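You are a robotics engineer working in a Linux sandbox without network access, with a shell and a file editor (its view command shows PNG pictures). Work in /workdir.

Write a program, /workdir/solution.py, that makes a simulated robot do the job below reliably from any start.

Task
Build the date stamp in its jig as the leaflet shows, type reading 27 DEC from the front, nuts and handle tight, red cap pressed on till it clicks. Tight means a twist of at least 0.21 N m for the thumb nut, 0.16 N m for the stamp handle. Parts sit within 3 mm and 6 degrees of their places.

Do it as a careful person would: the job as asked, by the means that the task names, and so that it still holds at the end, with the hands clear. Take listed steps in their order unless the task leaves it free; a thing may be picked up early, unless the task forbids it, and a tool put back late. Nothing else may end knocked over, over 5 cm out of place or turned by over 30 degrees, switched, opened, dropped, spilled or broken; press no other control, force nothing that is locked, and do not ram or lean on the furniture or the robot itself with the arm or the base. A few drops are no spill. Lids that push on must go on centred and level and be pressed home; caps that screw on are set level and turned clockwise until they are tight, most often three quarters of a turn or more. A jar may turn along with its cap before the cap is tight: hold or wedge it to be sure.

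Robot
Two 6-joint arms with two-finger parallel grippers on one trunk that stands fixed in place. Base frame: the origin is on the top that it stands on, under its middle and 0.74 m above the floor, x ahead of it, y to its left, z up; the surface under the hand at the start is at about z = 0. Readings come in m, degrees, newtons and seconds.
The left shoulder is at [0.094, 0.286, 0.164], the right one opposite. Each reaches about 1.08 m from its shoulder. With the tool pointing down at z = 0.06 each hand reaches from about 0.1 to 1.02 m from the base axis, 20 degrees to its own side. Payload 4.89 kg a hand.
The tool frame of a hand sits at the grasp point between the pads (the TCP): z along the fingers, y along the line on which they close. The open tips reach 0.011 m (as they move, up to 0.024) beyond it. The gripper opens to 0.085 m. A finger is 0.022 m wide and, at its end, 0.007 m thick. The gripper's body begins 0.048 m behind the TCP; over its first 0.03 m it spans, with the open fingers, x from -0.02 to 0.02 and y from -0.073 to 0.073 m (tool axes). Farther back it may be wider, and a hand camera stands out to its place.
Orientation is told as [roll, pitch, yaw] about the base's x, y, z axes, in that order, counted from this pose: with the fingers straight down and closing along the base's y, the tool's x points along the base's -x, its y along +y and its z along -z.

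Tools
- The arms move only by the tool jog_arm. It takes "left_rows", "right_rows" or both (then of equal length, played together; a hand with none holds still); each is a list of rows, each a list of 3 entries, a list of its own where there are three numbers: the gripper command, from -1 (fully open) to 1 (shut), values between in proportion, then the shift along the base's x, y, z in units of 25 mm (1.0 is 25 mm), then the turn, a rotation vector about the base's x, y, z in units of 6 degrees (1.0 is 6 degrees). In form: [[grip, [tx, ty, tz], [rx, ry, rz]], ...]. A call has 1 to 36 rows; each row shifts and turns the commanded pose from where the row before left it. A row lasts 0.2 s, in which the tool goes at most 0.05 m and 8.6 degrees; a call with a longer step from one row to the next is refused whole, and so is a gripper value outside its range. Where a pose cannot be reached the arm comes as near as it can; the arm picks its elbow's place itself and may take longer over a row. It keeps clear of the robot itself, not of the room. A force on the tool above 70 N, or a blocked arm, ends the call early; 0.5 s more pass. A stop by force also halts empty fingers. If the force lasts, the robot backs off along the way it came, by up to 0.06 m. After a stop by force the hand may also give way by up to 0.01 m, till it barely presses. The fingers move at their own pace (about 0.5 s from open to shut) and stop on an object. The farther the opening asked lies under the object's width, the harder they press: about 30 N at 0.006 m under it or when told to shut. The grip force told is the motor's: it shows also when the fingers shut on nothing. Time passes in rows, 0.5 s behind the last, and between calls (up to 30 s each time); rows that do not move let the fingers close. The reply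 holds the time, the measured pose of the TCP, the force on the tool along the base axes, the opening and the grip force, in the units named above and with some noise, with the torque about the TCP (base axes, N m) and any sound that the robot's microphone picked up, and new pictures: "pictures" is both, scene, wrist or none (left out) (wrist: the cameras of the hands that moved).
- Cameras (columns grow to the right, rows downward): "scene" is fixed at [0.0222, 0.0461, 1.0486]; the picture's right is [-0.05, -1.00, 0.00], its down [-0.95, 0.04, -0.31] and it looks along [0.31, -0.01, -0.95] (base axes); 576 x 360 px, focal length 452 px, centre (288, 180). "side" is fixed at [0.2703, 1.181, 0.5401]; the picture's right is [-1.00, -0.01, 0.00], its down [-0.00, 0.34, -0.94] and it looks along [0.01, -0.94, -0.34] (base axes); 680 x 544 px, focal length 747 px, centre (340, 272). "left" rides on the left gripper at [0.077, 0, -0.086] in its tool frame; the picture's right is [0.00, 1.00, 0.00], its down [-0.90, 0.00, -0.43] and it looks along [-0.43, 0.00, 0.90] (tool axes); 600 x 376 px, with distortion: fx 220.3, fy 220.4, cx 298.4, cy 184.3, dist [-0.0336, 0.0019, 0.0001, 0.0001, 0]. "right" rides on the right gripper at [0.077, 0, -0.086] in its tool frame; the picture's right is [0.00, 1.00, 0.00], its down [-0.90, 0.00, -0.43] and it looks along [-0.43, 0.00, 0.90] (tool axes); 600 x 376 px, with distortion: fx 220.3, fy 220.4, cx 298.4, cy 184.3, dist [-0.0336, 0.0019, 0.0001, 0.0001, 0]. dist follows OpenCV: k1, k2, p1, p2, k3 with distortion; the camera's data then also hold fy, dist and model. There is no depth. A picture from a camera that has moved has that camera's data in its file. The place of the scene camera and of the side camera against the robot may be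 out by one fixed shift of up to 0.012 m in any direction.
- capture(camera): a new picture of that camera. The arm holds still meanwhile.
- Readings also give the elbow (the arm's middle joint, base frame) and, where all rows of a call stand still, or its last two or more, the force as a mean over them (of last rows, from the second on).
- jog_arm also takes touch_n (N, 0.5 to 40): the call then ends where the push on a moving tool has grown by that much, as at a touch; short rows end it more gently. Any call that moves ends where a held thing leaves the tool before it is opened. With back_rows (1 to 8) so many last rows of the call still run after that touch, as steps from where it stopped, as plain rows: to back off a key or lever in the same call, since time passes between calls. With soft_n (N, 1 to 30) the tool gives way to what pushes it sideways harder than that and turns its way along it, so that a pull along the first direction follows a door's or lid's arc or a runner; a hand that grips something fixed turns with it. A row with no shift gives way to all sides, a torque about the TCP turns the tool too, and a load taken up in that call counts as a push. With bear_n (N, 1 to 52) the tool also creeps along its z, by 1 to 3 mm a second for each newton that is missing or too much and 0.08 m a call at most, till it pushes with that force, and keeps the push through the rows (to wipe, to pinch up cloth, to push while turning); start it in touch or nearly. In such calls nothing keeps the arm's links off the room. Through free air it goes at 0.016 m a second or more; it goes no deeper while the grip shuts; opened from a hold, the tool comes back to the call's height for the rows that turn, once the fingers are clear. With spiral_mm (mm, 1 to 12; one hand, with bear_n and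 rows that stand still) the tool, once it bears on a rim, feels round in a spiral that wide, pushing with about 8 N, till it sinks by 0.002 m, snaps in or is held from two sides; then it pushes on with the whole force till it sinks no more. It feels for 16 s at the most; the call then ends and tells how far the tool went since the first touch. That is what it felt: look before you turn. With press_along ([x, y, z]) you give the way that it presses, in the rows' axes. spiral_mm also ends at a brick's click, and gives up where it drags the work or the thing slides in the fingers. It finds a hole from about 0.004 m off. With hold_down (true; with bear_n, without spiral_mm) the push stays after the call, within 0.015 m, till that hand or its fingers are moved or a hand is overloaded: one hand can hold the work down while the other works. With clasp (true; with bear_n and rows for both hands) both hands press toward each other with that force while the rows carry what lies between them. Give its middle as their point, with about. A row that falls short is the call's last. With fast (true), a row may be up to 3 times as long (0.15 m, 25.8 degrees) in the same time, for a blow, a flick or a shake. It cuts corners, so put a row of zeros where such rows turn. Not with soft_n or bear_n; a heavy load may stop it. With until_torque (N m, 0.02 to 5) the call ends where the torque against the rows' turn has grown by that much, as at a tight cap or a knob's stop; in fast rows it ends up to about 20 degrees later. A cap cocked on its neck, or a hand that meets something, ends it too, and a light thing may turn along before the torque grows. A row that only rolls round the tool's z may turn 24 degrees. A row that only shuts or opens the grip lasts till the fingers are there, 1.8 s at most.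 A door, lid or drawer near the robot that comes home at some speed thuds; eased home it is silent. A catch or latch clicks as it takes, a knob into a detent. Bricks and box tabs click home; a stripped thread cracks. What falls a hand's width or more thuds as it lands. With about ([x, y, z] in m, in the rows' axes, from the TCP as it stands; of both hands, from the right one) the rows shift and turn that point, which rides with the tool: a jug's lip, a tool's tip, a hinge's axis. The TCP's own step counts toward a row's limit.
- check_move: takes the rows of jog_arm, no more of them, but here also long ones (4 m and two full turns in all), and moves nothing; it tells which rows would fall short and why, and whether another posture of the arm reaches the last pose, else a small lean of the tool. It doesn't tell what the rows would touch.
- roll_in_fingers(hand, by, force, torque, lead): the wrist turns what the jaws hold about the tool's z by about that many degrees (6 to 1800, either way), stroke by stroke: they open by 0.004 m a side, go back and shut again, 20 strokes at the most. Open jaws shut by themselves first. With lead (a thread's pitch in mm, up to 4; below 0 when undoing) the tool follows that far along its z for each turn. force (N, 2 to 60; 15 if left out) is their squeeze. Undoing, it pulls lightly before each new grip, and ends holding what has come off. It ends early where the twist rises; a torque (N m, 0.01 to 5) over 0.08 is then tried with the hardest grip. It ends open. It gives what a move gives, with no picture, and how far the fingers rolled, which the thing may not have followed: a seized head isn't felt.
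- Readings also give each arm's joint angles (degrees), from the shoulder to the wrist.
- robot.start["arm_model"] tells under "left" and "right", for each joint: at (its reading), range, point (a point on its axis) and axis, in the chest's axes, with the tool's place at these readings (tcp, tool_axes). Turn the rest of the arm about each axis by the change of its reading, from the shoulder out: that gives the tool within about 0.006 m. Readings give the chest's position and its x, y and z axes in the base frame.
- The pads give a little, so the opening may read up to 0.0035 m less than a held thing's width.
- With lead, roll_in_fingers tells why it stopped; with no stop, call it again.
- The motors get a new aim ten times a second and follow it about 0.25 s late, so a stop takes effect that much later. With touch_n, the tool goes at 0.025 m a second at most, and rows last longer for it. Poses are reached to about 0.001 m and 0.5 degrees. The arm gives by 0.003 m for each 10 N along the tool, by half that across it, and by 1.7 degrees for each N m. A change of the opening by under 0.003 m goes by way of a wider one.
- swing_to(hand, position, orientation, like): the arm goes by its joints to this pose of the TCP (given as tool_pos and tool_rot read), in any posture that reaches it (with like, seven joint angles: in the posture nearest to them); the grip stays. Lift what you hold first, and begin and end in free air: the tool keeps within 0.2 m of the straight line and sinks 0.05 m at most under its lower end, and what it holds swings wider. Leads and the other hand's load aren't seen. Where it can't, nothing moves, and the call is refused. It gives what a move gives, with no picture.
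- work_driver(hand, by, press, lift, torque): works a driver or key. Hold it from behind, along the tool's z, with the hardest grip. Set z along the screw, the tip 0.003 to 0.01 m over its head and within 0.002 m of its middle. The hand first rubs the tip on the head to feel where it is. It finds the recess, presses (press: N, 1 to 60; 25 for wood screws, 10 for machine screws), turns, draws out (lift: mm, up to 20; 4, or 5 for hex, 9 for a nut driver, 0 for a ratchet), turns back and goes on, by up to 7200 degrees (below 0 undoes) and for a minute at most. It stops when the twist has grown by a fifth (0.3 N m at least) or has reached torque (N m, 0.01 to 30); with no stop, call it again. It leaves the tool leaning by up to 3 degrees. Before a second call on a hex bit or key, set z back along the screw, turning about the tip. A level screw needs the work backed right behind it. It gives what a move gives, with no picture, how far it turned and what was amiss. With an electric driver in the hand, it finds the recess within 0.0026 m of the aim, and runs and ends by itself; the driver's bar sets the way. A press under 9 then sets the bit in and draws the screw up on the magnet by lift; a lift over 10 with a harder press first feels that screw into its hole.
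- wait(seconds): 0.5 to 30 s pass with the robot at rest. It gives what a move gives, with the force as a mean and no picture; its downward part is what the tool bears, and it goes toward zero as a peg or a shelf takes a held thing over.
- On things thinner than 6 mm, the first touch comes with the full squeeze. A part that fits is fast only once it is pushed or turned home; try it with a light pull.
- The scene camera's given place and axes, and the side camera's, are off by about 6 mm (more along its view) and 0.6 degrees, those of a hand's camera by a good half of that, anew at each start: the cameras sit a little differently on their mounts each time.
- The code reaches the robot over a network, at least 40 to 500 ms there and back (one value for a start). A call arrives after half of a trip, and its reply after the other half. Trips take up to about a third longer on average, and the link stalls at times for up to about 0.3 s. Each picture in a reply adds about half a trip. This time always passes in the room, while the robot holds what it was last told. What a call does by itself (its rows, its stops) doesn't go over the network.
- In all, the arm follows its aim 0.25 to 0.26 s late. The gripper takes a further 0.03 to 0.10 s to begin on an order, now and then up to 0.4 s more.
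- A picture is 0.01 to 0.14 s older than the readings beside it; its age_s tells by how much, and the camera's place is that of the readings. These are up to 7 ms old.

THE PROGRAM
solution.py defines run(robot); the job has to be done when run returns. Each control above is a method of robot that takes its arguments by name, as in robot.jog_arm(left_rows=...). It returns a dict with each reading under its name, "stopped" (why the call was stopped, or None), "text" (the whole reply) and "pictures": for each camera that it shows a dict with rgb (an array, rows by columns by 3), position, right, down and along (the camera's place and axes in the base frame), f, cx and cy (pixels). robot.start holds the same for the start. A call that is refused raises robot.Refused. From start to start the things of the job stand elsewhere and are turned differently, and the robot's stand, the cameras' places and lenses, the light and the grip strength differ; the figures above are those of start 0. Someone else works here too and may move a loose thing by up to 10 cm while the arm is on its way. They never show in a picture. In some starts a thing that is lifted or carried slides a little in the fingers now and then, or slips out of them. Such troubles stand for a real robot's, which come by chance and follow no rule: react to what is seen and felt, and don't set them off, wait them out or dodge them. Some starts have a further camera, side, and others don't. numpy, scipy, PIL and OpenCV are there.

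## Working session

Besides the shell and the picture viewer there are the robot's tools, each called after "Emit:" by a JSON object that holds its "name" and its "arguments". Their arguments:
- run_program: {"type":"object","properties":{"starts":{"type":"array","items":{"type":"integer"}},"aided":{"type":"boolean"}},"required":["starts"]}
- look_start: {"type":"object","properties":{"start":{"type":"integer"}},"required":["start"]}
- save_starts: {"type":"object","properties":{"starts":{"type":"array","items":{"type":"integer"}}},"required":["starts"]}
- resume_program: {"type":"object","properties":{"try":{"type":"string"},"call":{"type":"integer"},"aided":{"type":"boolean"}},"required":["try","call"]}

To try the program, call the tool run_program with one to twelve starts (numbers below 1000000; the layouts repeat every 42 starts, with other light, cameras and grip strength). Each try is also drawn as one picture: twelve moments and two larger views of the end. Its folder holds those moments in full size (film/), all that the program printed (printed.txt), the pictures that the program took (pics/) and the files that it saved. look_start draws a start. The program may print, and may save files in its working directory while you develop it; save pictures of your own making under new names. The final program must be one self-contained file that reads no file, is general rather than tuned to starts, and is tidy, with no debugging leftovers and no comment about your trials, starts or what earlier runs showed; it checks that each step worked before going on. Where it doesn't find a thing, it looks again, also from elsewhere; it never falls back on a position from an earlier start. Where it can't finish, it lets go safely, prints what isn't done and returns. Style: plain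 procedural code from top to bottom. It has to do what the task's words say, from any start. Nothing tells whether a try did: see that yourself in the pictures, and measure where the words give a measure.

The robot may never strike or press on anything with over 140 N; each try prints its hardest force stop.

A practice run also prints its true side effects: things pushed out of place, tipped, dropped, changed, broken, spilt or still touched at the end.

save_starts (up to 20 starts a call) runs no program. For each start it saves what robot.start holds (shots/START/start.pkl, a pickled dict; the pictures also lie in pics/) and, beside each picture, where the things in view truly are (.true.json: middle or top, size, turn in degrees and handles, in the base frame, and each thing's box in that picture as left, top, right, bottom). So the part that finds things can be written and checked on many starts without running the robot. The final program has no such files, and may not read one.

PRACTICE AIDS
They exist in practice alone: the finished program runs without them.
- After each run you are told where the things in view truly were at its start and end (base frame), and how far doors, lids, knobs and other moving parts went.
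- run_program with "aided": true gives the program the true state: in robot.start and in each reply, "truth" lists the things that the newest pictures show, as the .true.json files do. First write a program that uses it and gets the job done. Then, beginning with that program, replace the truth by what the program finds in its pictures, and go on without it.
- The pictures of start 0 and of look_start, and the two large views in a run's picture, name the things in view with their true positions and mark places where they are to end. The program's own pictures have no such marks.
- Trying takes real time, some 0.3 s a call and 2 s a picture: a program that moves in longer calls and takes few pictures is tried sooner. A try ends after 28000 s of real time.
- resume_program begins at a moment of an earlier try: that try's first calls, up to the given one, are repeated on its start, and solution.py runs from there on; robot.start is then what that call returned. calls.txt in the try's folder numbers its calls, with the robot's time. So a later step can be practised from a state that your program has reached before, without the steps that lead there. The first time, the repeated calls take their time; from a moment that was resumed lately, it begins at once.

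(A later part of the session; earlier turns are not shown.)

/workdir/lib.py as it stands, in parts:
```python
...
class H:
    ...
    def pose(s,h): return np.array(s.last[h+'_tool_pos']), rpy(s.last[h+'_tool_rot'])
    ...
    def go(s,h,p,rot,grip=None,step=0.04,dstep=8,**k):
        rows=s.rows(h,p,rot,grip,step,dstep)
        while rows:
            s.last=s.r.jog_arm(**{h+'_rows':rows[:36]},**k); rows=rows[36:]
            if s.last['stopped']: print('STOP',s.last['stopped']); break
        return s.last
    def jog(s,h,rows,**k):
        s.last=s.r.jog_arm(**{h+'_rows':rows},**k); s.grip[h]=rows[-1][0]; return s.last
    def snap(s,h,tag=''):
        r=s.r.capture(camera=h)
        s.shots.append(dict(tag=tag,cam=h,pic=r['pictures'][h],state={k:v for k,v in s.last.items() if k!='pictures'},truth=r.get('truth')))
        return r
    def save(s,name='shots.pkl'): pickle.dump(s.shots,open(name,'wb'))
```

```bash
cd /workdir; cat > solution.py <<'E'
import sys, os, time
sys.path.insert(0,'/workdir')
import lib
def run(robot):
    h=lib.H(robot)
    h.go('right',[0.35,-0.2,0.33],[0,0,0])
    # leaflet
    for y in (-0.08,-0.19,-0.3):
        h.go('right',[0.47,y,0.2],[0,-30,0]); h.snap('right','leaf')
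    for y in (-0.3,-0.19,-0.08):
        h.go('right',[0.43,y,0.10],[0,-30,0]); h.snap('right','leaf')
    h.go('right',[0.35,-0.08,0.15],[0,0,0])
    for p,r in [([0.31,0.045,0.15],[0,0,0]),([0.31,0.045,0.09],[0,0,0]),([0.33,0.045,0.09],[0,0,0]),([0.31,0.045,0.10],[0,-30,0]),([0.31,-0.02,0.10],[0,-30,0]),
                ([0.29,-0.12,0.10],[0,0,0]),([0.29,-0.12,0.05],[0,0,0]),([0.28,-0.2,0.06],[0,0,0]),([0.28,-0.2,0.06],[0,-30,0]),([0.28,-0.2,0.12],[0,0,0]),([0.28,-0.32,0.12],[0,0,0]),([0.26,-0.32,0.10],[0,-30,0]),
                ([0.29,-0.41,0.12],[0,0,0]),([0.29,-0.41,0.05],[0,0,0]),([0.29,-0.41,0.12],[0,0,0]),([0.39,-0.27,0.12],[0,0,0]),([0.39,-0.27,0.07],[0,0,0])]:
        h.go('right',p,r); h.snap('right',str(p)+str(r))
    h.go('right',[0.35,-0.25,0.25],[0,0,0])
    h.go('left',[0.33,0.29,0.25],[0,0,0]); h.snap('left')
    for p,r in [([0.33,0.29,0.15],[0,0,0]),([0.33,0.29,0.08],[0,0,0]),([0.43,0.27,0.12],[0,0,0]),([0.234,0.059,0.15],[0,0,0]),([0.234,0.059,0.07],[0,0,0]),([0.234,0.059,0.07],[0,0,-90])]:
        h.go('left',p,r); h.snap('left',str(p)+str(r))
    print(h.last['text'])
    h.save()
E
cat > mont.py <<'E'
import sys,pickle,glob,numpy as np,cv2
def mont(ims,cols,name,scale=1.0):
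    ims=[cv2.resize(i,None,fx=scale,fy=scale,interpolation=cv2.INTER_CUBIC if scale>1 else cv2.INTER_AREA) if scale!=1 else i for i in ims]
    Hh=max(i.shape[0] for i in ims); W=max(i.shape[1] for i in ims)
    rows=(len(ims)+cols-1)//cols
    out=np.zeros((rows*Hh,cols*W,3),np.uint8)
    for k,i in enumerate(ims):
        if i.ndim==2: i=np.dstack([i]*3)
        out[k//cols*Hh:k//cols*Hh+i.shape[0],k%cols*W:k%cols*W+i.shape[1]]=i
    cv2.imwrite('/workdir/v/'+name,out[:,:,::-1])
def load(run):
    return pickle.load(open(sorted(glob.glob(f'/workdir/runs/{run}*/shots.pkl'))[0],'rb'))
E
```

```text
(no output)
```

Emit:
{"name": "run_program", "arguments": {"starts": [0], "aided": true}}

```text
start 0: the program ran to its end; ended at 49 s after 63 calls; force stops 0; side effects: none; picture: runs/005_start0/film.png
truly, at the start (base frame, m): type block letter c middle [0.296, 0.345, 0.026], turned -93.0 degrees; type block seven middle [0.431, 0.27, 0.02], turned 138.0 degrees; type block letter e middle [0.29, 0.231, 0.026], turned -93.0 degrees; type block two middle [0.234, 0.059, 0.02], turned 138.0 degrees; type block letter d middle [0.352, 0.266, 0.026], turned -93.0 degrees; stamp top plate middle [0.4, -0.268, 0.02], turned 112.0 degrees; thumb nut middle [0.283, -0.116, 0.012], turned -118.0 degrees; thumb nut middle [0.28, -0.209, 0.016], turned -92.0 degrees; stamp handle middle [0.286, -0.32, 0.045], turned -42.0 degrees; red handle cap middle [0.292, -0.413, 0.008], turned -31.0 degrees; date stamp leaflet middle [0.565, -0.192, 0.133], turned -89.0 degrees; type block letter n middle [0.354, 0.304, 0.026], turned -93.0 degrees; green staff t-shirt middle [0.557, 0.193, 0.044]; type block five middle [0.35, 0.228, 0.026], turned -93.0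 degrees; type case middle [0.323, 0.287, 0.013], turned -93.0 degrees; type block one middle [0.292, 0.269, 0.026], turned -93.0 degrees
truly, at the end (base frame, m): type block letter c middle [0.296, 0.345, 0.026], turned -93.0 degrees; type block seven middle [0.431, 0.27, 0.02], turned 138.0 degrees; type block letter e middle [0.29, 0.231, 0.026], turned -93.0 degrees; type block two middle [0.234, 0.059, 0.02], turned 138.0 degrees; type block letter d middle [0.352, 0.266, 0.026], turned -93.0 degrees; stamp top plate middle [0.4, -0.268, 0.02], turned 112.0 degrees; thumb nut middle [0.283, -0.116, 0.012], turned -118.0 degrees; thumb nut middle [0.28, -0.209, 0.016], turned -92.0 degrees; stamp handle middle [0.286, -0.32, 0.045], turned -42.0 degrees; red handle cap middle [0.292, -0.413, 0.008], turned -31.0 degrees; stamp frame middle [0.31, 0.045, 0.048], turned -90.0 degrees; blue stamp jig middle [0.31, 0.045, 0.014], turned -90.0 degrees; type block five middle [0.35, 0.228, 0.026], turned -93.0 degrees; type block one middle [0.292, 0.269, 0.026], turned -93.0 degrees; type case middle [0.323, 0.287, 0.013], turned -93.0 degrees; stamp parts board middle [0.309, -0.239, 0.011], turned -92.0 degrees
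t: 48.9
left_tool_pos: [0.2335, 0.0604, 0.0709]
left_tool_rot: [-0.2, -0.2, -90.3]
left_contact_force: [0.2, 0.9, 0.1]
left_ft_torque: [0.01, 0.02, 0.02]
left_gripper_width: 0.0852
left_grasp_force: 0.1
left_joint angles: [44.5, -0.3, 0.0, 135.1, 134.7, 89.7, -45.8]
left_elbow: [0.0503, 0.4173, 0.5872]
right_tool_pos: [0.3479, -0.2475, 0.2531]
right_tool_rot: [0.2, -0.1, 0.0]
right_contact_force: [-0.1, 0.1, -0.3]
right_ft_torque: [0.02, -0.01, -0.02]
right_gripper_width: 0.0853
right_grasp_force: 0.0
right_joint angles: [7.2, -25.2, 0.0, 123.1, 97.9, 89.9, 7.3]
right_elbow: [-0.1217, -0.4347, 0.5474]
left joints allow a turn about the tool's z of: [130.0, -220.0]
chest position: [0.0001, 0.0, 0.1641]
chest axes: [[1.0, 0.0, 0.0], [0.0, 1.0, 0.0], [0.0, 0.0, 1.0]]
```

```bash
cd /workdir; python3 -c "
from mont import *
S=load('005')
mont([s['pic']['rgb'][::-1,::-1][60:] for s in S[:6]],3,'a.png')
mont([s['pic']['rgb'][::-1,::-1] for s in S[6:18]],3,'b.png')
mont([s['pic']['rgb'][::-1,::-1] for s in S[18:]],3,'c.png')
"
```

```text
(no output)
```

View /workdir/v/a.png

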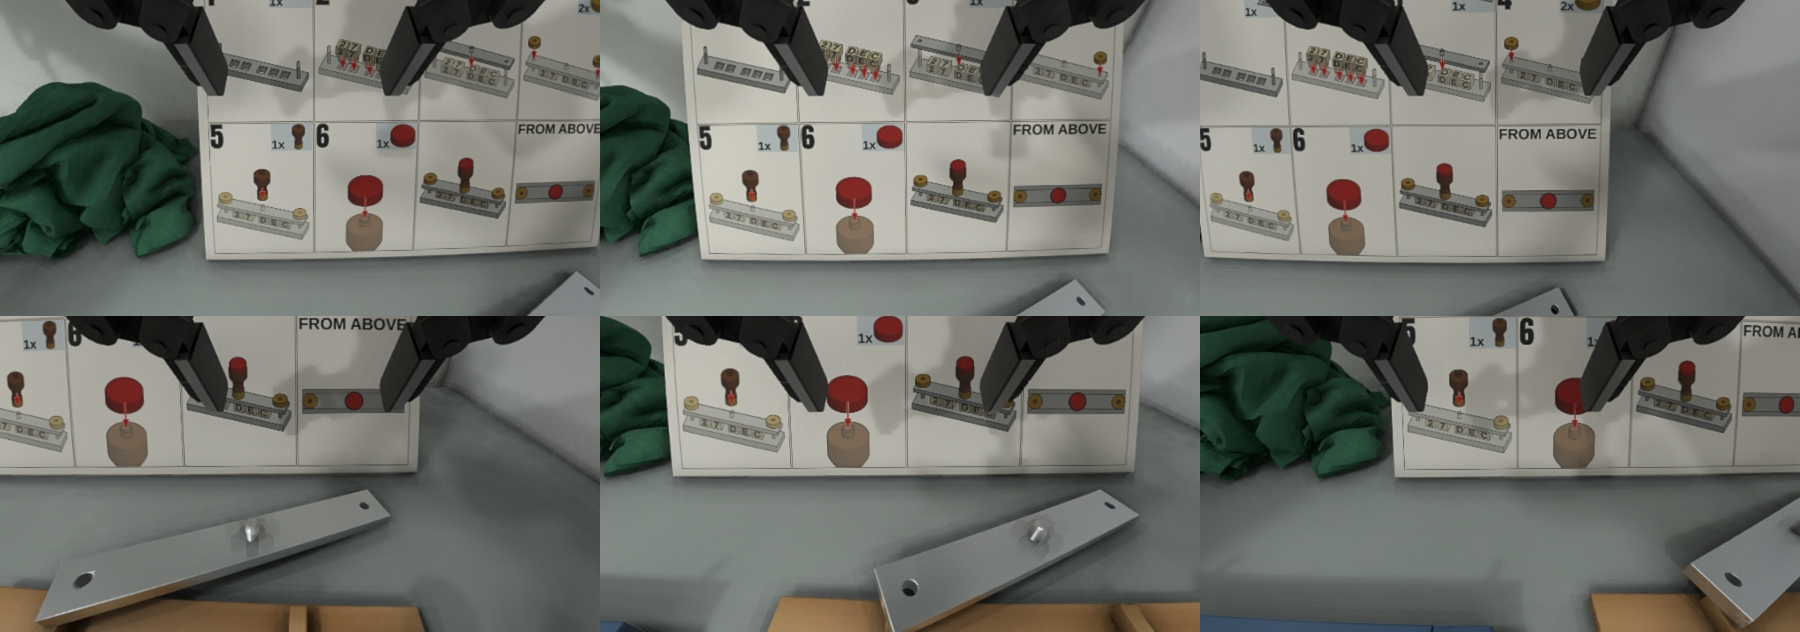

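View /workdir/v/b.png

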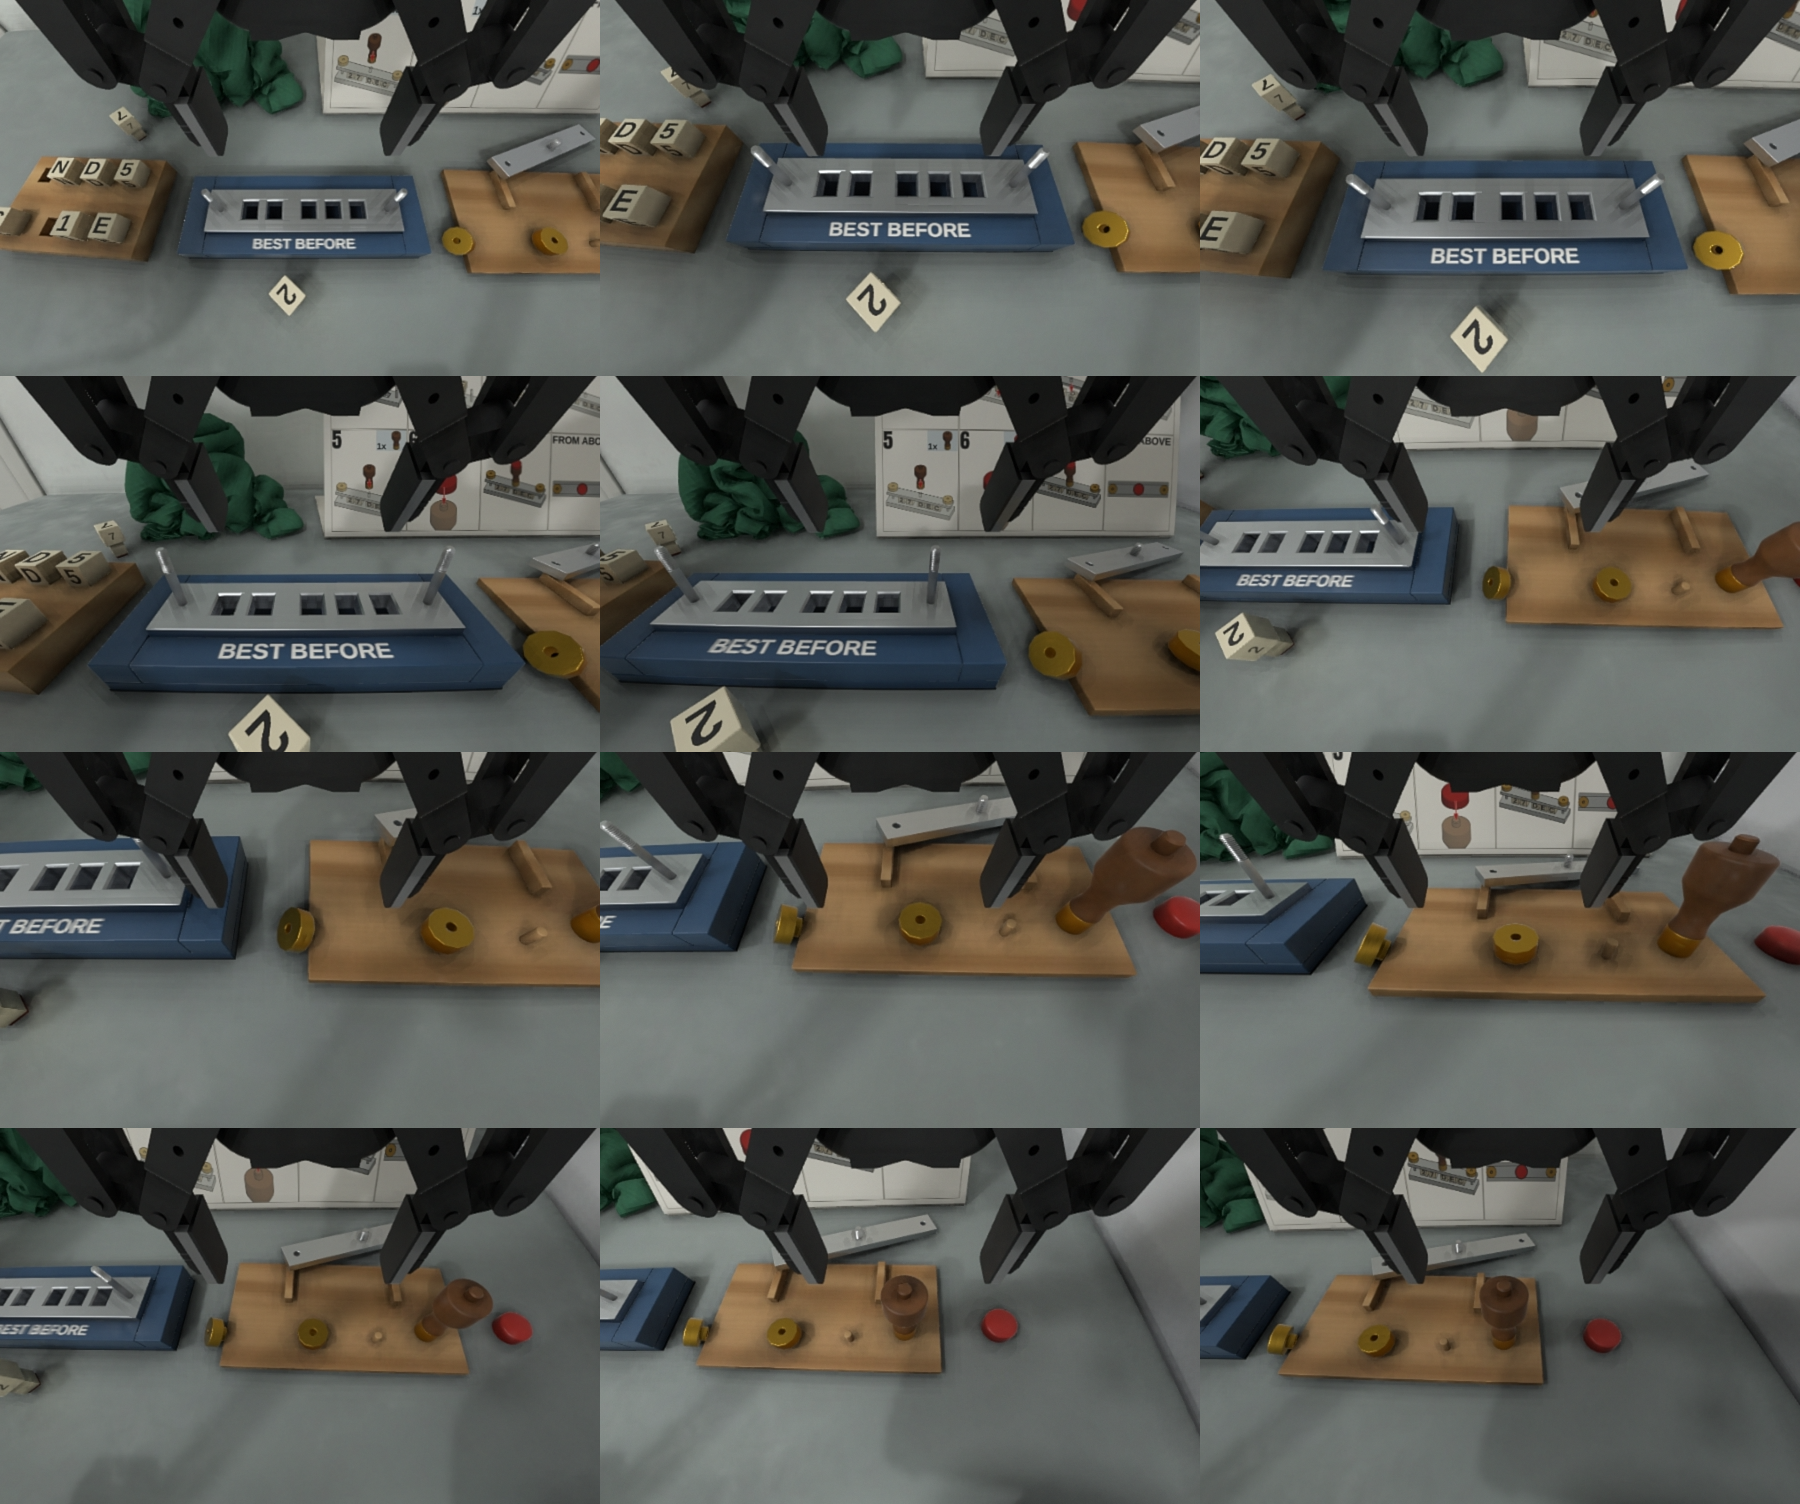

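View /workdir/v/c.png

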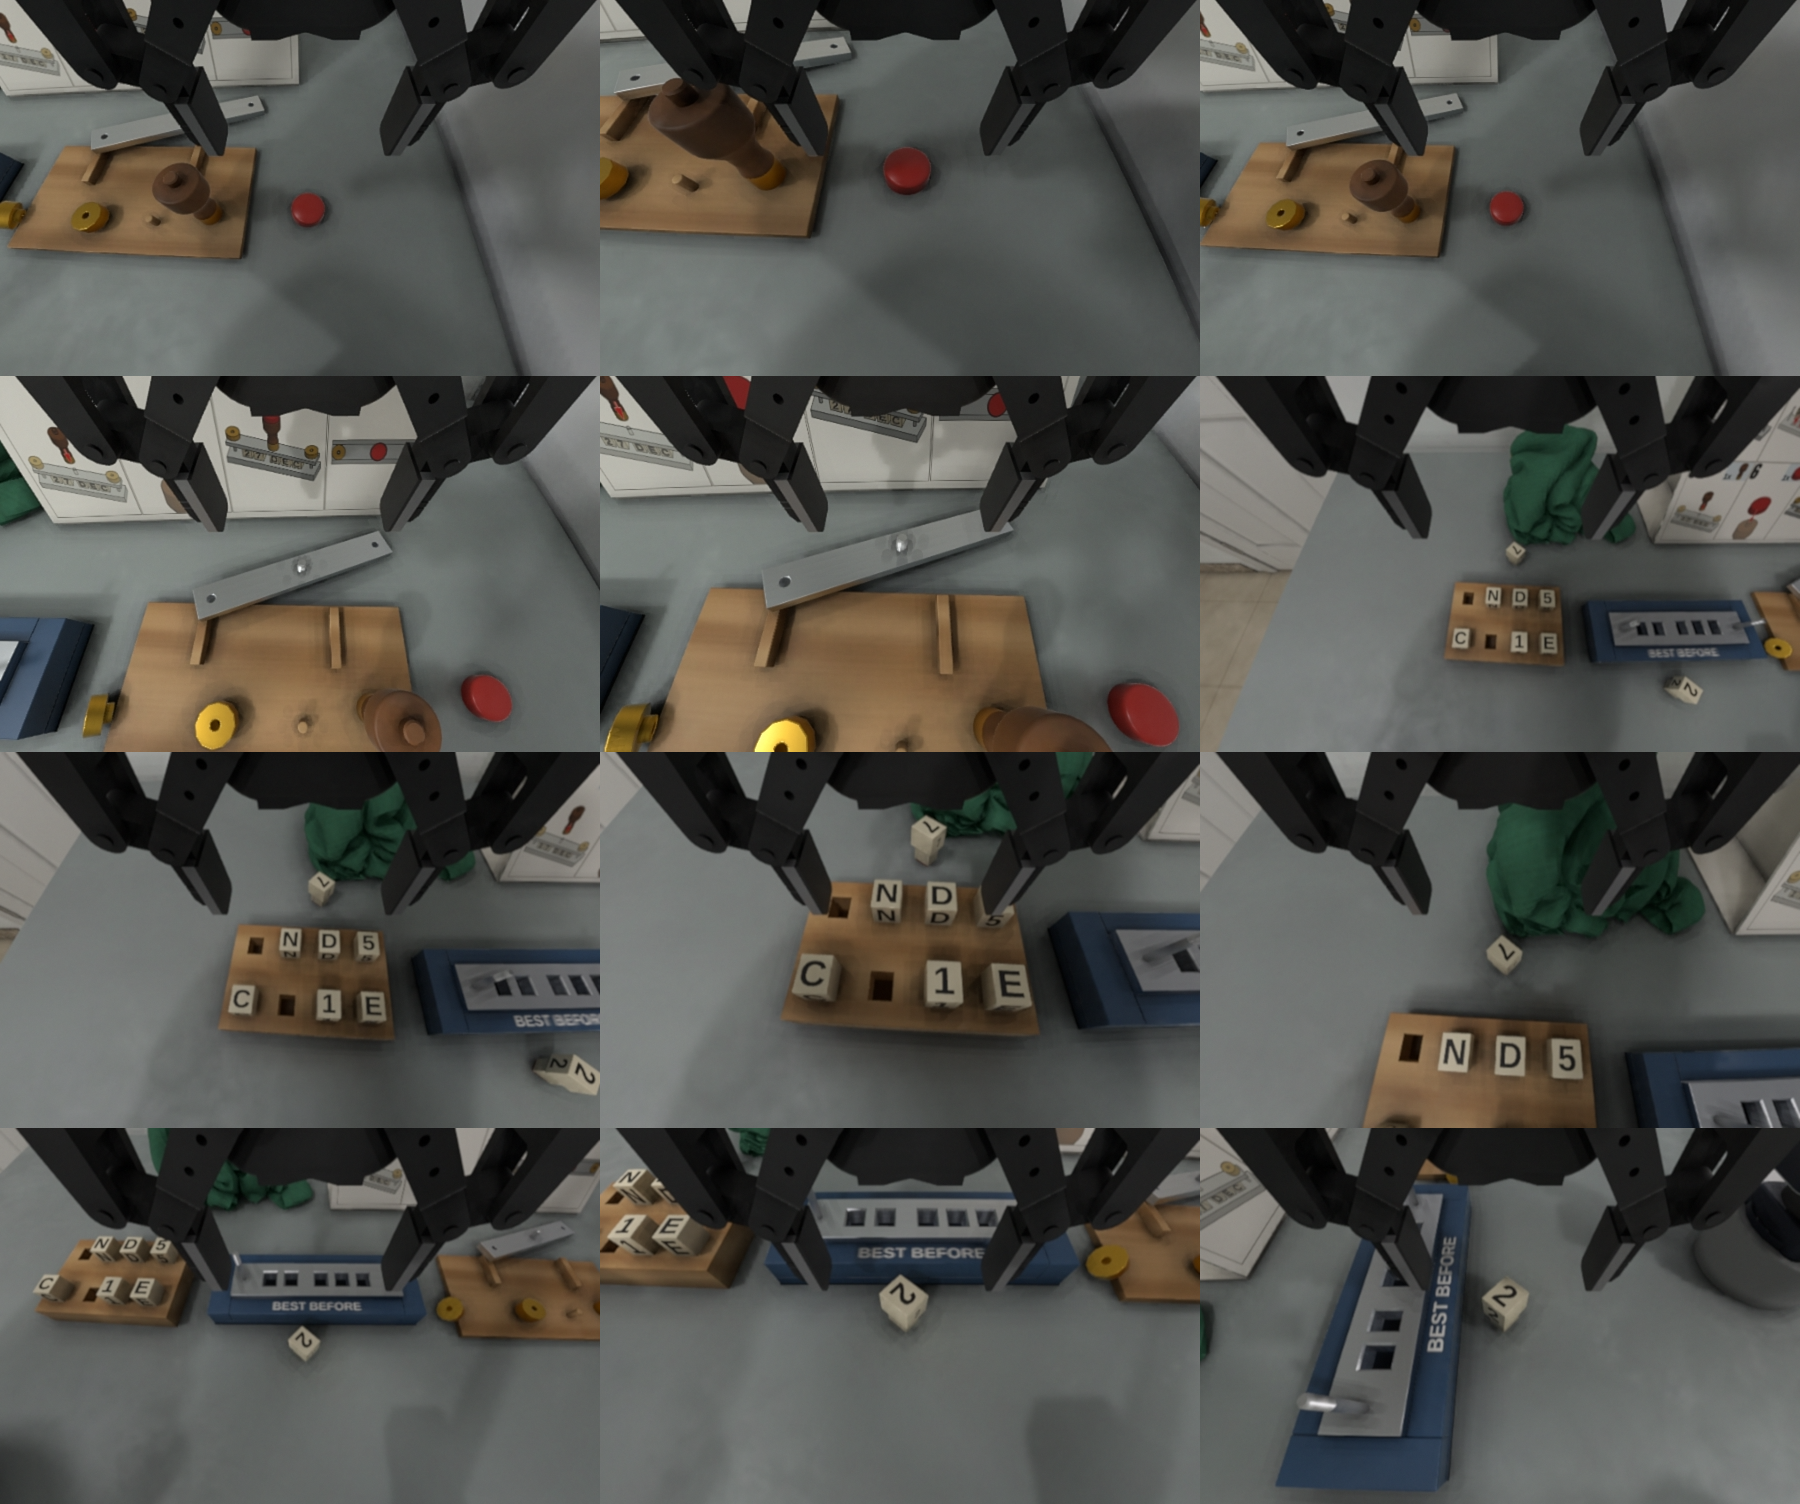

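```bash
cd /workdir; cat > solution.py <<'E'
import sys, os, time
sys.path.insert(0,'/workdir')
import lib, numpy as np
def run(robot):
    t0=time.time()
    h=lib.H(robot)
    def P(tag,hd='right'):
        L=h.last; print(tag,L['t'],L[hd+'_tool_pos'],L[hd+'_tool_rot'],L[hd+'_gripper_width'],L[hd+'_grasp_force'],L[hd+'_contact_force'],L['stopped'])
    Z=[0,0,0]
    P('start')
    h.jog('right',[[-1,[-1.6,0,0],Z]]*5); P('-200x')
    h.jog('right',[[-1,Z,Z]]); P('0')
    h.jog('right',[[-1,Z,Z]]); P('0')
    h.jog('right',[[-1,[0,0,-1.6],Z]]*3); P('-120z')
    h.jog('right',[[-1,[0,0,1.6],Z]]*3); P('+120z')
    h.jog('right',[[-1,[0,0,-1.6],Z]]*3+[[-1,Z,Z]]); P('-120z,0')
    h.jog('right',[[-1,[0,0,1.6],Z]]*3+[[-1,Z,Z]]*2); P('+120z,00')
    h.last=robot.wait(seconds=1); P('wait')
    for i in range(3):
        h.jog('right',[[-1,[0.02,0,0],Z]]); P('+.5x')
    for i in range(3):
        h.jog('right',[[-1,[0,0,0],[0.05,0,0]]]); P('+.3rx')
    for g in (-0.5,0,0.3,0.5,0.8,1,0,-1):
        h.jog('right',[[g,Z,Z]]); P('g%s'%g); h.snap('right','g%s'%g)
    for hd in ('left','right'):
      for p in ([0.31,0.045,0.06],[0.31,-0.04,0.06],[0.31,0.125,0.06],[0.21,0.045,0.06],[0.1,0.29,0.03],[0.2,0.41,0.03],[0.1,0.01,0.03],[0.12,-0.27,0.02],[0.2,-0.49,0.02],[0.244,-0.564,0.02]):
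        for yaw in (0,90,-90):
            p0,r0=h.pose(hd)
            d=np.array(p)-p0; up=d.copy(); up[2]=0
            r=robot.check_move(**{hd+'_rows':[[-1,list(up/0.025),[0,0,yaw/6]],[-1,[0,0,d[2]/0.025],Z]]})
            print(hd,p,yaw,r['text'][:330].replace('\n',' / '))
    print({k:v for k,v in r.items()})
    print(time.time()-t0)
    h.save()
E
```

```text
(no output)
```

Emit:
{"name": "run_program", "arguments": {"starts": [0]}}

```text
start 0: the program ran to its end; ended at 30 s after 90 calls; force stops 0; side effects: none; picture: runs/006_start0/film.png
truly, at the start (base frame, m): type block letter c middle [0.296, 0.345, 0.026], turned -93.0 degrees; type block seven middle [0.431, 0.27, 0.02], turned 138.0 degrees; type block letter e middle [0.29, 0.231, 0.026], turned -93.0 degrees; type block two middle [0.234, 0.059, 0.02], turned 138.0 degrees; type block letter d middle [0.352, 0.266, 0.026], turned -93.0 degrees; stamp top plate middle [0.4, -0.268, 0.02], turned 112.0 degrees; thumb nut middle [0.283, -0.116, 0.012], turned -118.0 degrees; thumb nut middle [0.28, -0.209, 0.016], turned -92.0 degrees; stamp handle middle [0.286, -0.32, 0.045], turned -42.0 degrees; red handle cap middle [0.292, -0.413, 0.008], turned -31.0 degrees; date stamp leaflet middle [0.565, -0.192, 0.133], turned -89.0 degrees; type block letter n middle [0.354, 0.304, 0.026], turned -93.0 degrees; green staff t-shirt middle [0.557, 0.193, 0.044]; type block five middle [0.35, 0.228, 0.026], turned -93.0 degrees; type case middle [0.323, 0.287, 0.013], turned -93.0 degrees; type block one middle [0.292, 0.269, 0.026], turned -93.0 degrees
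truly, at the end (base frame, m): type block letter c middle [0.296, 0.345, 0.026], turned -93.0 degrees; type block seven middle [0.431, 0.27, 0.02], turned 138.0 degrees; type block letter e middle [0.29, 0.231, 0.026], turned -93.0 degrees; type block two middle [0.234, 0.059, 0.02], turned 138.0 degrees; type block letter d middle [0.352, 0.266, 0.026], turned -93.0 degrees; stamp top plate middle [0.4, -0.268, 0.02], turned 112.0 degrees; thumb nut middle [0.283, -0.116, 0.012], turned -118.0 degrees; thumb nut middle [0.28, -0.209, 0.016], turned -92.0 degrees; stamp handle middle [0.286, -0.32, 0.045], turned -42.0 degrees; red handle cap middle [0.292, -0.413, 0.008], turned -31.0 degrees; type block letter n middle [0.354, 0.304, 0.026], turned -93.0 degrees; green staff t-shirt middle [0.557, 0.193, 0.044]; stamp frame middle [0.31, 0.045, 0.048], turned -90.0 degrees; blue stamp jig middle [0.31, 0.045, 0.014], turned -90.0 degrees; type block five middle [0.35, 0.228, 0.026], turned -93.0 degrees; date stamp leaflet middle [0.565, -0.192, 0.133], turned -89.0 degrees
 degrees about the base axes)
right [0.12, -0.27, 0.02] -90 right hand would fall short: row 2 (row 2: the arm would meet the robot's body; short by 0.23 m and 0.0 degrees; no clear posture reaches the last pose from here; it does with the tool turned by [-11.0, -11.0, 0.0] degrees about the base axes)
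right [0.2, -0.49, 0.02] 0 right hand would fall short: row 1, 2 (row 1: the arm would meet the robot's body; short by 0.06 m and 0.0 degrees; no clear posture reaches the last pose from here; it does with the tool turned by [-21.0, 21.0, 0.0] degrees about the base axes)
right [0.2, -0.49, 0.02] 90 right hand would fall short: row 1, 2 (row 1: the arm would meet the robot's body; short by 0.054 m and 10.0 degrees; no clear posture reaches the last pose from here; it does with the tool turned by [0.0, 30.0, 0.0] degrees about the base axes)
right [0.2, -0.49, 0.02] -90 right hand would fall short: row 1, 2 (row 1: the arm would meet the robot's body; short by 0.065 m and 12.0 degrees; no clear posture reaches the last pose from here; it does with the tool turned by [0.0, 30.0, 0.0] degrees about the base axes)
right [0.244, -0.564, 0.02] 0 right hand would fall short: row 2 (row 2: the arm would meet the robot's body; short by 0.022 m and 0.0 degrees; no clear posture reaches the last pose from here; it does with the tool turned by [-15.0, 0.0, 0.0] degrees about the base axes)
right [0.244, -0.564, 0.02] 90 right hand would fall short: row 2 (row 2: the arm would meet the robot's body; short by 0.022 m and 0.0 degrees; no clear posture reaches the last pose from here; it does with the tool turned by [0.0, -15.0, 0.0] degrees about the base axes)
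right [0.244, -0.564, 0.02] -90 right hand would fall short: row 2 (row 2: the arm would meet the robot's body; short by 0.029 m and 0.0 degrees; no clear posture reaches the last pose from here; it does with the tool turned by [0.0, 15.0, 0.0] degrees about the base axes)
{'stopped': None, 'text': "right hand would fall short: row 2 (row 2: the arm would meet the robot's body; short by 0.029 m and 0.0 degrees; no clear posture reaches the last pose from here; it does with the tool turned by [0.0, 15.0, 0.0] degrees about the base axes)", 'right hand would fall short': "row 2 (row 2: the arm would meet the robot's body; short by 0.029 m and 0.0 degrees; no clear posture reaches the last pose from here; it does with the tool turned by [0.0, 15.0, 0.0] degrees about the base axes)", 'pictures': {}}
56.610353231430054
```

```bash
cd /workdir; sed -e "s/ hand would fall short//; s/degrees about the base axes//; s/the arm would meet the robot's body/BODY/; s/no clear posture reaches the last pose from here/NOPOST/; s/it does with the tool turned by/lean/" runs/006_start0/printed.txt | cut -c1-170 | head -85
```

```text
start 0.0 [0.5578, -0.0599, 0.3107] [0.0, 0.0, 0.0] 0.0853 0.1 [-0.4, 0.2, 0.3] None
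-200x 1.8 [0.3582, -0.0623, 0.3105] [0.0, -0.1, 0.0] 0.0853 0.0 [-0.1, 0.1, -0.1] None
0 2.5 [0.3586, -0.0622, 0.3104] [0.0, 0.0, 0.0] 0.0853 0.0 [-0.9, 1.1, 0.4] None
0 3.4 [0.3586, -0.0622, 0.3105] [0.0, 0.0, 0.0] 0.0853 0.1 [0.2, -0.1, 0.7] None
-120z 4.5 [0.3581, -0.0603, 0.191] [-0.1, 0.1, 0.0] 0.0853 0.0 [-0.5, 0.7, 0.6] None
+120z 5.7 [0.3567, -0.0605, 0.3116] [0.1, -0.2, 0.0] 0.0853 0.1 [0.7, 0.6, -0.5] None
-120z,0 7.1 [0.359, -0.0598, 0.1905] [0.0, 0.0, 0.0] 0.0853 0.0 [-0.1, -1.0, 0.1] None
+120z,00 8.7 [0.3578, -0.0591, 0.3114] [0.0, 0.0, 0.0] 0.0853 0.1 [-0.4, 0.3, 0.9] None
wait 10.3 [0.3578, -0.0592, 0.3114] [0.0, 0.0, 0.0] 0.0853 0.1 [0.1, 0.1, 0.4] None
+.5x 11.2 [0.3587, -0.0591, 0.3113] [0.0, 0.0, 0.0] 0.0853 0.1 [0.2, -0.7, -0.5] None
+.5x 12.0 [0.3586, -0.0591, 0.3113] [0.0, 0.0, 0.0] 0.0853 0.1 [-0.4, 0.0, 0.2] None
+.5x 12.8 [0.3587, -0.0604, 0.3112] [0.0, 0.0, 0.0] 0.0853 0.0 [0.4, 0.2, 0.6] None
+.3rx 13.6 [0.3587, -0.0603, 0.3111] [0.0, 0.0, 0.0] 0.0853 0.1 [0.7, 0.0, 0.3] None
+.3rx 14.4 [0.3597, -0.0593, 0.311] [0.5, 0.0, 0.0] 0.0853 0.0 [-0.2, 0.1, -1.1] None
+.3rx 15.2 [0.3587, -0.0596, 0.3114] [1.0, -0.1, 0.0] 0.0853 0.1 [1.0, -1.1, 0.2] None
g-0.5 16.1 [0.3587, -0.0596, 0.3113] [1.0, -0.1, 0.0] 0.0639 0.1 [0.7, -0.1, -0.2] None
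g0 17.3 [0.3587, -0.0596, 0.3112] [1.0, -0.1, 0.0] 0.0419 0.1 [-0.7, -0.4, 0.3] None
g0.3 18.4 [0.3587, -0.0596, 0.3113] [1.0, -0.1, 0.0] 0.0301 0.1 [0.7, -0.3, 0.1] None
g0.5 19.6 [0.3587, -0.0596, 0.3113] [1.0, -0.1, 0.0] 0.0213 0.0 [-0.1, -0.2, -0.3] None
g0.8 20.7 [0.3587, -0.0596, 0.3112] [1.0, -0.1, 0.0] 0.0087 0.0 [-1.0, 0.4, -0.1] None
g1 22.0 [0.3587, -0.0596, 0.3113] [1.0, -0.1, 0.0] 0.0 24.8 [0.3, 0.5, -0.4] None
g0 23.2 [0.3587, -0.0596, 0.3112] [1.0, -0.1, 0.0] 0.0419 0.1 [-0.1, 0.7, 0.2] None
g-1 24.5 [0.3587, -0.0595, 0.3112] [1.0, -0.1, 0.0] 0.0853 0.1 [0.4, 0.9, -0.3] None
left [0.31, 0.045, 0.06] 0 every row is in reach
left [0.31, 0.045, 0.06] 90 every row is in reach
left [0.31, 0.045, 0.06] -90 every row is in reach
left [0.31, -0.04, 0.06] 0 left: row 1, 2 (row 1: the arm would meet the other arm; short by 0.056 m and 0.0 degrees; another posture of the arm reaches the last pose)
left [0.31, -0.04, 0.06] 90 left: row 1, 2 (row 1: the arm would meet the other arm; short by 0.058 m and 11.0 degrees; another posture of the arm reaches the last pose)
left [0.31, -0.04, 0.06] -90 left: row 1, 2 (row 1: the arm would meet the other arm; short by 0.058 m and 11.0 degrees; another posture of the arm reaches the last pose)
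left [0.31, 0.125, 0.06] 0 every row is in reach
left [0.31, 0.125, 0.06] 90 every row is in reach
left [0.31, 0.125, 0.06] -90 every row is in reach
left [0.21, 0.045, 0.06] 0 every row is in reach
left [0.21, 0.045, 0.06] 90 every row is in reach
left [0.21, 0.045, 0.06] -90 every row is in reach
left [0.1, 0.29, 0.03] 0 left: row 2 (row 2: BODY; short by 0.22 m and 0.0 degrees; NOPOST)
left [0.1, 0.29, 0.03] 90 left: row 2 (row 2: BODY; short by 0.235 m and 0.0 degrees; NOPOST; lean [30.0, 0.0, 0.0] )
left [0.1, 0.29, 0.03] -90 left: row 2 (row 2: BODY; short by 0.235 m and 0.0 degrees; NOPOST; lean [30.0, 0.0, 0.0] )
left [0.2, 0.41, 0.03] 0 left: row 1, 2 (row 1: BODY; short by 0.007 m and 0.0 degrees; NOPOST; lean [0.0, 30.0, 0.0] )
left [0.2, 0.41, 0.03] 90 left: row 1, 2 (row 1: BODY; short by 0.007 m and 2.0 degrees; NOPOST)
left [0.2, 0.41, 0.03] -90 left: row 1, 2 (row 1: BODY; short by 0.007 m and 2.0 degrees; NOPOST)
left [0.1, 0.01, 0.03] 0 left: row 2 (row 2: BODY; short by 0.037 m and 0.0 degrees; NOPOST; lean [-15.0, 0.0, 0.0] )
left [0.1, 0.01, 0.03] 90 left: row 2 (row 2: BODY; short by 0.029 m and 0.0 degrees; NOPOST)
left [0.1, 0.01, 0.03] -90 left: row 2 (row 2: BODY; short by 0.029 m and 0.0 degrees; NOPOST)
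left [0.12, -0.27, 0.02] 0 left: row 1, 2 (row 1: the arm would meet the other arm; short by 0.265 m and 0.0 degrees; NOPOST; lean [-30.0, 0.0, 0.0] )
left [0.12, -0.27, 0.02] 90 left: row 1, 2 (row 1: the arm would meet the other arm; short by 0.265 m and 31.0 degrees; NOPOST; lean [-15.0, 0.0, 0.0] )
left [0.12, -0.27, 0.02] -90 left: row 1, 2 (row 1: the arm would meet the other arm; short by 0.267 m and 31.0 degrees; another posture of the arm reaches the last pose)
left [0.2, -0.49, 0.02] 0 left: row 1, 2 (row 1: the arm would meet the other arm; short by 0.534 m and 0.0 degrees; NOPOST; lean [-21.0, 21.0, 0.0] )
left [0.2, -0.49, 0.02] 90 left: row 1, 2 (row 1: the arm would meet the other arm; short by 0.534 m and 51.0 degrees; NOPOST)
left [0.2, -0.49, 0.02] -90 left: row 1, 2 (row 1: the arm would meet the other arm; short by 0.534 m and 51.0 degrees; NOPOST)
left [0.244, -0.564, 0.02] 0 left: row 1, 2 (row 1: the arm would meet the other arm; short by 0.591 m and 0.0 degrees; NOPOST)
left [0.244, -0.564, 0.02] 90 left: row 1, 2 (row 1: the arm would meet the other arm; short by 0.591 m and 54.0 degrees; NOPOST)
left [0.244, -0.564, 0.02] -90 left: row 1, 2 (row 1: the arm would meet the other arm; short by 0.591 m and 54.0 degrees; NOPOST)
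right [0.31, 0.045, 0.06] 0 every row is in reach
right [0.31, 0.045, 0.06] 90 every row is in reach
right [0.31, 0.045, 0.06] -90 every row is in reach
right [0.31, -0.04, 0.06] 0 every row is in reach
right [0.31, -0.04, 0.06] 90 every row is in reach
right [0.31, -0.04, 0.06] -90 every row is in reach
right [0.31, 0.125, 0.06] 0 every row is in reach
right [0.31, 0.125, 0.06] 90 every row is in reach
right [0.31, 0.125, 0.06] -90 every row is in reach
right [0.21, 0.045, 0.06] 0 every row is in reach
right [0.21, 0.045, 0.06] 90 every row is in reach
right [0.21, 0.045, 0.06] -90 every row is in reach
right [0.1, 0.29, 0.03] 0 right: row 1, 2 (row 1: the arm would meet the other arm; short by 0.101 m and 0.0 degrees; NOPOST)
right [0.1, 0.29, 0.03] 90 right: row 1, 2 (row 1: the arm would meet the other arm; short by 0.108 m and 22.0 degrees; NOPOST)
right [0.1, 0.29, 0.03] -90 right: row 1, 2 (row 1: the arm would meet the other arm; short by 0.107 m and 22.0 degrees; NOPOST)
right [0.2, 0.41, 0.03] 0 right: row 1, 2 (row 1: the arm would meet the other arm; short by 0.041 m and 0.0 degrees; NOPOST)
right [0.2, 0.41, 0.03] 90 right: row 1, 2 (row 1: the arm would meet the other arm; short by 0.041 m and 8.0 degrees; NOPOST)
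right [0.2, 0.41, 0.03] -90 right: row 1, 2 (row 1: the arm would meet the other arm; short by 0.052 m and 9.0 degrees; NOPOST)
right [0.1, 0.01, 0.03] 0 right: row 2 (row 2: BODY; short by 0.03 m and 0.0 degrees; NOPOST; lean [-15.0, 0.0, 0.0] )
right [0.1, 0.01, 0.03] 90 right: row 2 (row 2: BODY; short by 0.03 m and 0.0 degrees; NOPOST)
right [0.1, 0.01, 0.03] -90 right: row 2 (row 2: BODY; short by 0.031 m and 0.0 degrees; NOPOST)
right [0.12, -0.27, 0.02] 0 right: row 2 (row 2: BODY; short by 0.197 m and 0.0 degrees; NOPOST; lean [-30.0, 0.0, 0.0] )
right [0.12, -0.27, 0.02] 90 right: row 2 (row 2: BODY; short by 0.229 m and 0.0 degrees; NOPOST; lean [-30.0, 0.0, 0.0] )
right [0.12, -0.27, 0.02] -90 right: row 2 (row 2: BODY; short by 0.23 m and 0.0 degrees; NOPOST; lean [-11.0, -11.0, 0.0] )
right [0.2, -0.49, 0.02] 0 right: row 1, 2 (row 1: BODY; short by 0.06 m and 0.0 degrees; NOPOST; lean [-21.0, 21.0, 0.0] )
right [0.2, -0.49, 0.02] 90 right: row 1, 2 (row 1: BODY; short by 0.054 m and 10.0 degrees; NOPOST; lean [0.0, 30.0, 0.0] )
right [0.2, -0.49, 0.02] -90 right: row 1, 2 (row 1: BODY; short by 0.065 m and 12.0 degrees; NOPOST; lean [0.0, 30.0, 0.0] )
right [0.244, -0.564, 0.02] 0 right: row 2 (row 2: BODY; short by 0.022 m and 0.0 degrees; NOPOST; lean [-15.0, 0.0, 0.0] )
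right [0.244, -0.564, 0.02] 90 right: row 2 (row 2: BODY; short by 0.022 m and 0.0 degrees; NOPOST; lean [0.0, -15.0, 0.0] )
right [0.244, -0.564, 0.02] -90 right: row 2 (row 2: BODY; short by 0.029 m and 0.0 degrees; NOPOST; lean [0.0, 15.0, 0.0] )
{'stopped': None, 'text': "right: row 2 (row 2: BODY; short by 0.029 m and 0.0 degrees; NOPOST; lean [0.0, 15.0, 0.0] )", 'right hand would fall short': "row 2 (row 2: th
56.610353231430054
```

```bash
cd /workdir; cat > lib.py <<'E'
import numpy as np, pickle
from scipy.spatial.transform import Rotation as Rot
R0=np.diag([-1.,1.,-1.])
Z=[0,0,0]
def rpy(r): return r if isinstance(r,Rot) else Rot.from_euler('xyz',r,degrees=True)
class H:
    def __init__(s,robot):
        s.r=robot; s.last=robot.start; s.grip={'left':-1,'right':-1}; s.shots=[]
        s.cmd={h:s.pose(h) for h in ('left','right')}
    def pose(s,h): return np.array(s.last[h+'_tool_pos']), rpy(s.last[h+'_tool_rot'])
    def rows(s,h,p,rot,grip=None,step=0.04,dstep=8):
        p0,r0=s.cmd[h]
        if grip is not None: s.grip[h]=grip
        d=np.array(p)-p0; w=(rpy(rot)*r0.inv()).as_rotvec(degrees=True)
        n=int(max(1,np.ceil(np.linalg.norm(d)/step),np.ceil(np.linalg.norm(w)/dstep)))
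        return [[s.grip[h],list(d/n/0.025),list(w/n/6)]]*n
    def go(s,h,p,rot,grip=None,step=0.04,dstep=8,still=1,**k):
        rows=s.rows(h,p,rot,grip,step,dstep)+[[s.grip[h],Z,Z]]*still
        s.cmd[h]=(np.array(p,float),rpy(rot))
        while rows:
            s.last=s.r.jog_arm(**{h+'_rows':rows[:36]},**k); rows=rows[36:]
            if s.last['stopped']: print('STOP',s.last['stopped']); s.cmd[h]=s.pose(h); break
        if np.linalg.norm(s.pose(h)[0]-s.cmd[h][0])>0.006: print('SHORT',p,s.pose(h)[0],s.last['text'][-300:]); s.cmd[h]=s.pose(h)
        return s.last
    def jog(s,h,rows,**k):
        s.last=s.r.jog_arm(**{h+'_rows':rows},**k); s.grip[h]=rows[-1][0]; return s.last
    def g(s,h,g): return s.jog(h,[[g,Z,Z]])
    def P(s,tag,hd='right'):
        L=s.last; print(tag,L['t'],L[hd+'_tool_pos'],L[hd+'_tool_rot'],L[hd+'_gripper_width'],L[hd+'_grasp_force'],L[hd+'_contact_force'],L[hd+'_ft_torque'],L['stopped'])
    def snap(s,h,tag=''):
        r=s.r.capture(camera=h)
        s.shots.append(dict(tag=tag,cam=h,pic=r['pictures'][h],state={k:v for k,v in s.last.items() if k!='pictures'},truth=r.get('truth')))
        return r
    def save(s,name='shots.pkl'): pickle.dump(s.shots,open(name,'wb'))
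E
cat > solution.py <<'E'
import sys, os, time
sys.path.insert(0,'/workdir')
import lib, numpy as np
from lib import Z, rpy, R0
def run(robot):
    h=lib.H(robot)
    h.go('left',[0.35,0.45,0.3],Z)
    h.go('right',[0.38,-0.06,0.31],Z)
    h.go('right',[0.21,-0.08,0.1],Z)
    for w in (0.085,0.06,0.04,0.03,0.02,0.0):
        h.go('right',[0.21,-0.08,0.03],Z,grip=1-2*w/0.085,still=3)
        h.go('right',[0.21,-0.08,0.005],Z,step=0.001,still=0,touch_n=3); h.P('touch %s'%w)
        h.last=robot.wait(seconds=0.5); h.P('  wait')
    h.go('right',[0.21,-0.08,0.13],Z,grip=-1)
    # fine steps
    for ax in (0,1):
      for sg in (1,-1):
        for i in range(12):
            d=[0,0,0]; d[ax]=sg*0.01
            h.jog('right',[[-1,d,Z]]); print('fine',ax,sg,i,h.last['right_tool_pos'],h.last['right_tool_rot'],h.last['right_joint angles'])
    def orbit(c,tag,views):
        for yaw,pitch,off in views:
            r=rpy([0,0,yaw])*rpy([0,pitch,0])
            p=np.array(c)-r.as_matrix()@R0@np.array(off)
            up=h.cmd['right'][0].copy(); up[2]=max(up[2],0.13); h.go('right',up,h.cmd['right'][1],still=0)
            h.go('right',[p[0],p[1],max(p[2],0.13)],r,still=0); h.go('right',p,r,still=2); h.snap('right',tag)
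    V=[(y,0,[0.03,0,0.07]) for y in (-90,-45,0,45,90,135,180)]
    orbit([0.31,0.045,0.035],'jig',V+[(0,-30,[0.02,0,0.08]),(0,20,[0.04,0,0.08]),(0,0,[0.03,0.07,0.07]),(0,0,[0.03,-0.07,0.07]),(0,0,[0.05,0,0.15])])
    orbit([0.234,0.059,0.02],'two',[(y,0,[0.0,0,0.05]) for y in (-90,-45,0,45,90,135,180)])
    orbit([0.28,-0.209,0.016],'nut',[(y,0,[0.0,0,0.04]) for y in (0,45,90,180)]+[(0,-35,[0,0,0.05])])
    orbit([0.286,-0.32,0.045],'handle',[(y,0,[0.0,0,0.07]) for y in (0,45,90,-90)]+[(0,-30,[0.01,0,0.08]),(-90,-40,[0.01,0,0.08])])
    orbit([0.292,-0.413,0.008],'cap',[(y,0,[0.0,0,0.04]) for y in (0,-20)]+[(0,-20,[0,0,0.05])])
    orbit([0.40,-0.268,0.02],'plate',[(y,0,[0.03,0,0.08]) for y in (22,-20,60)]+[(22,-30,[0.01,0,0.06])])
    h.save()
E
```

```text
(no output)
```

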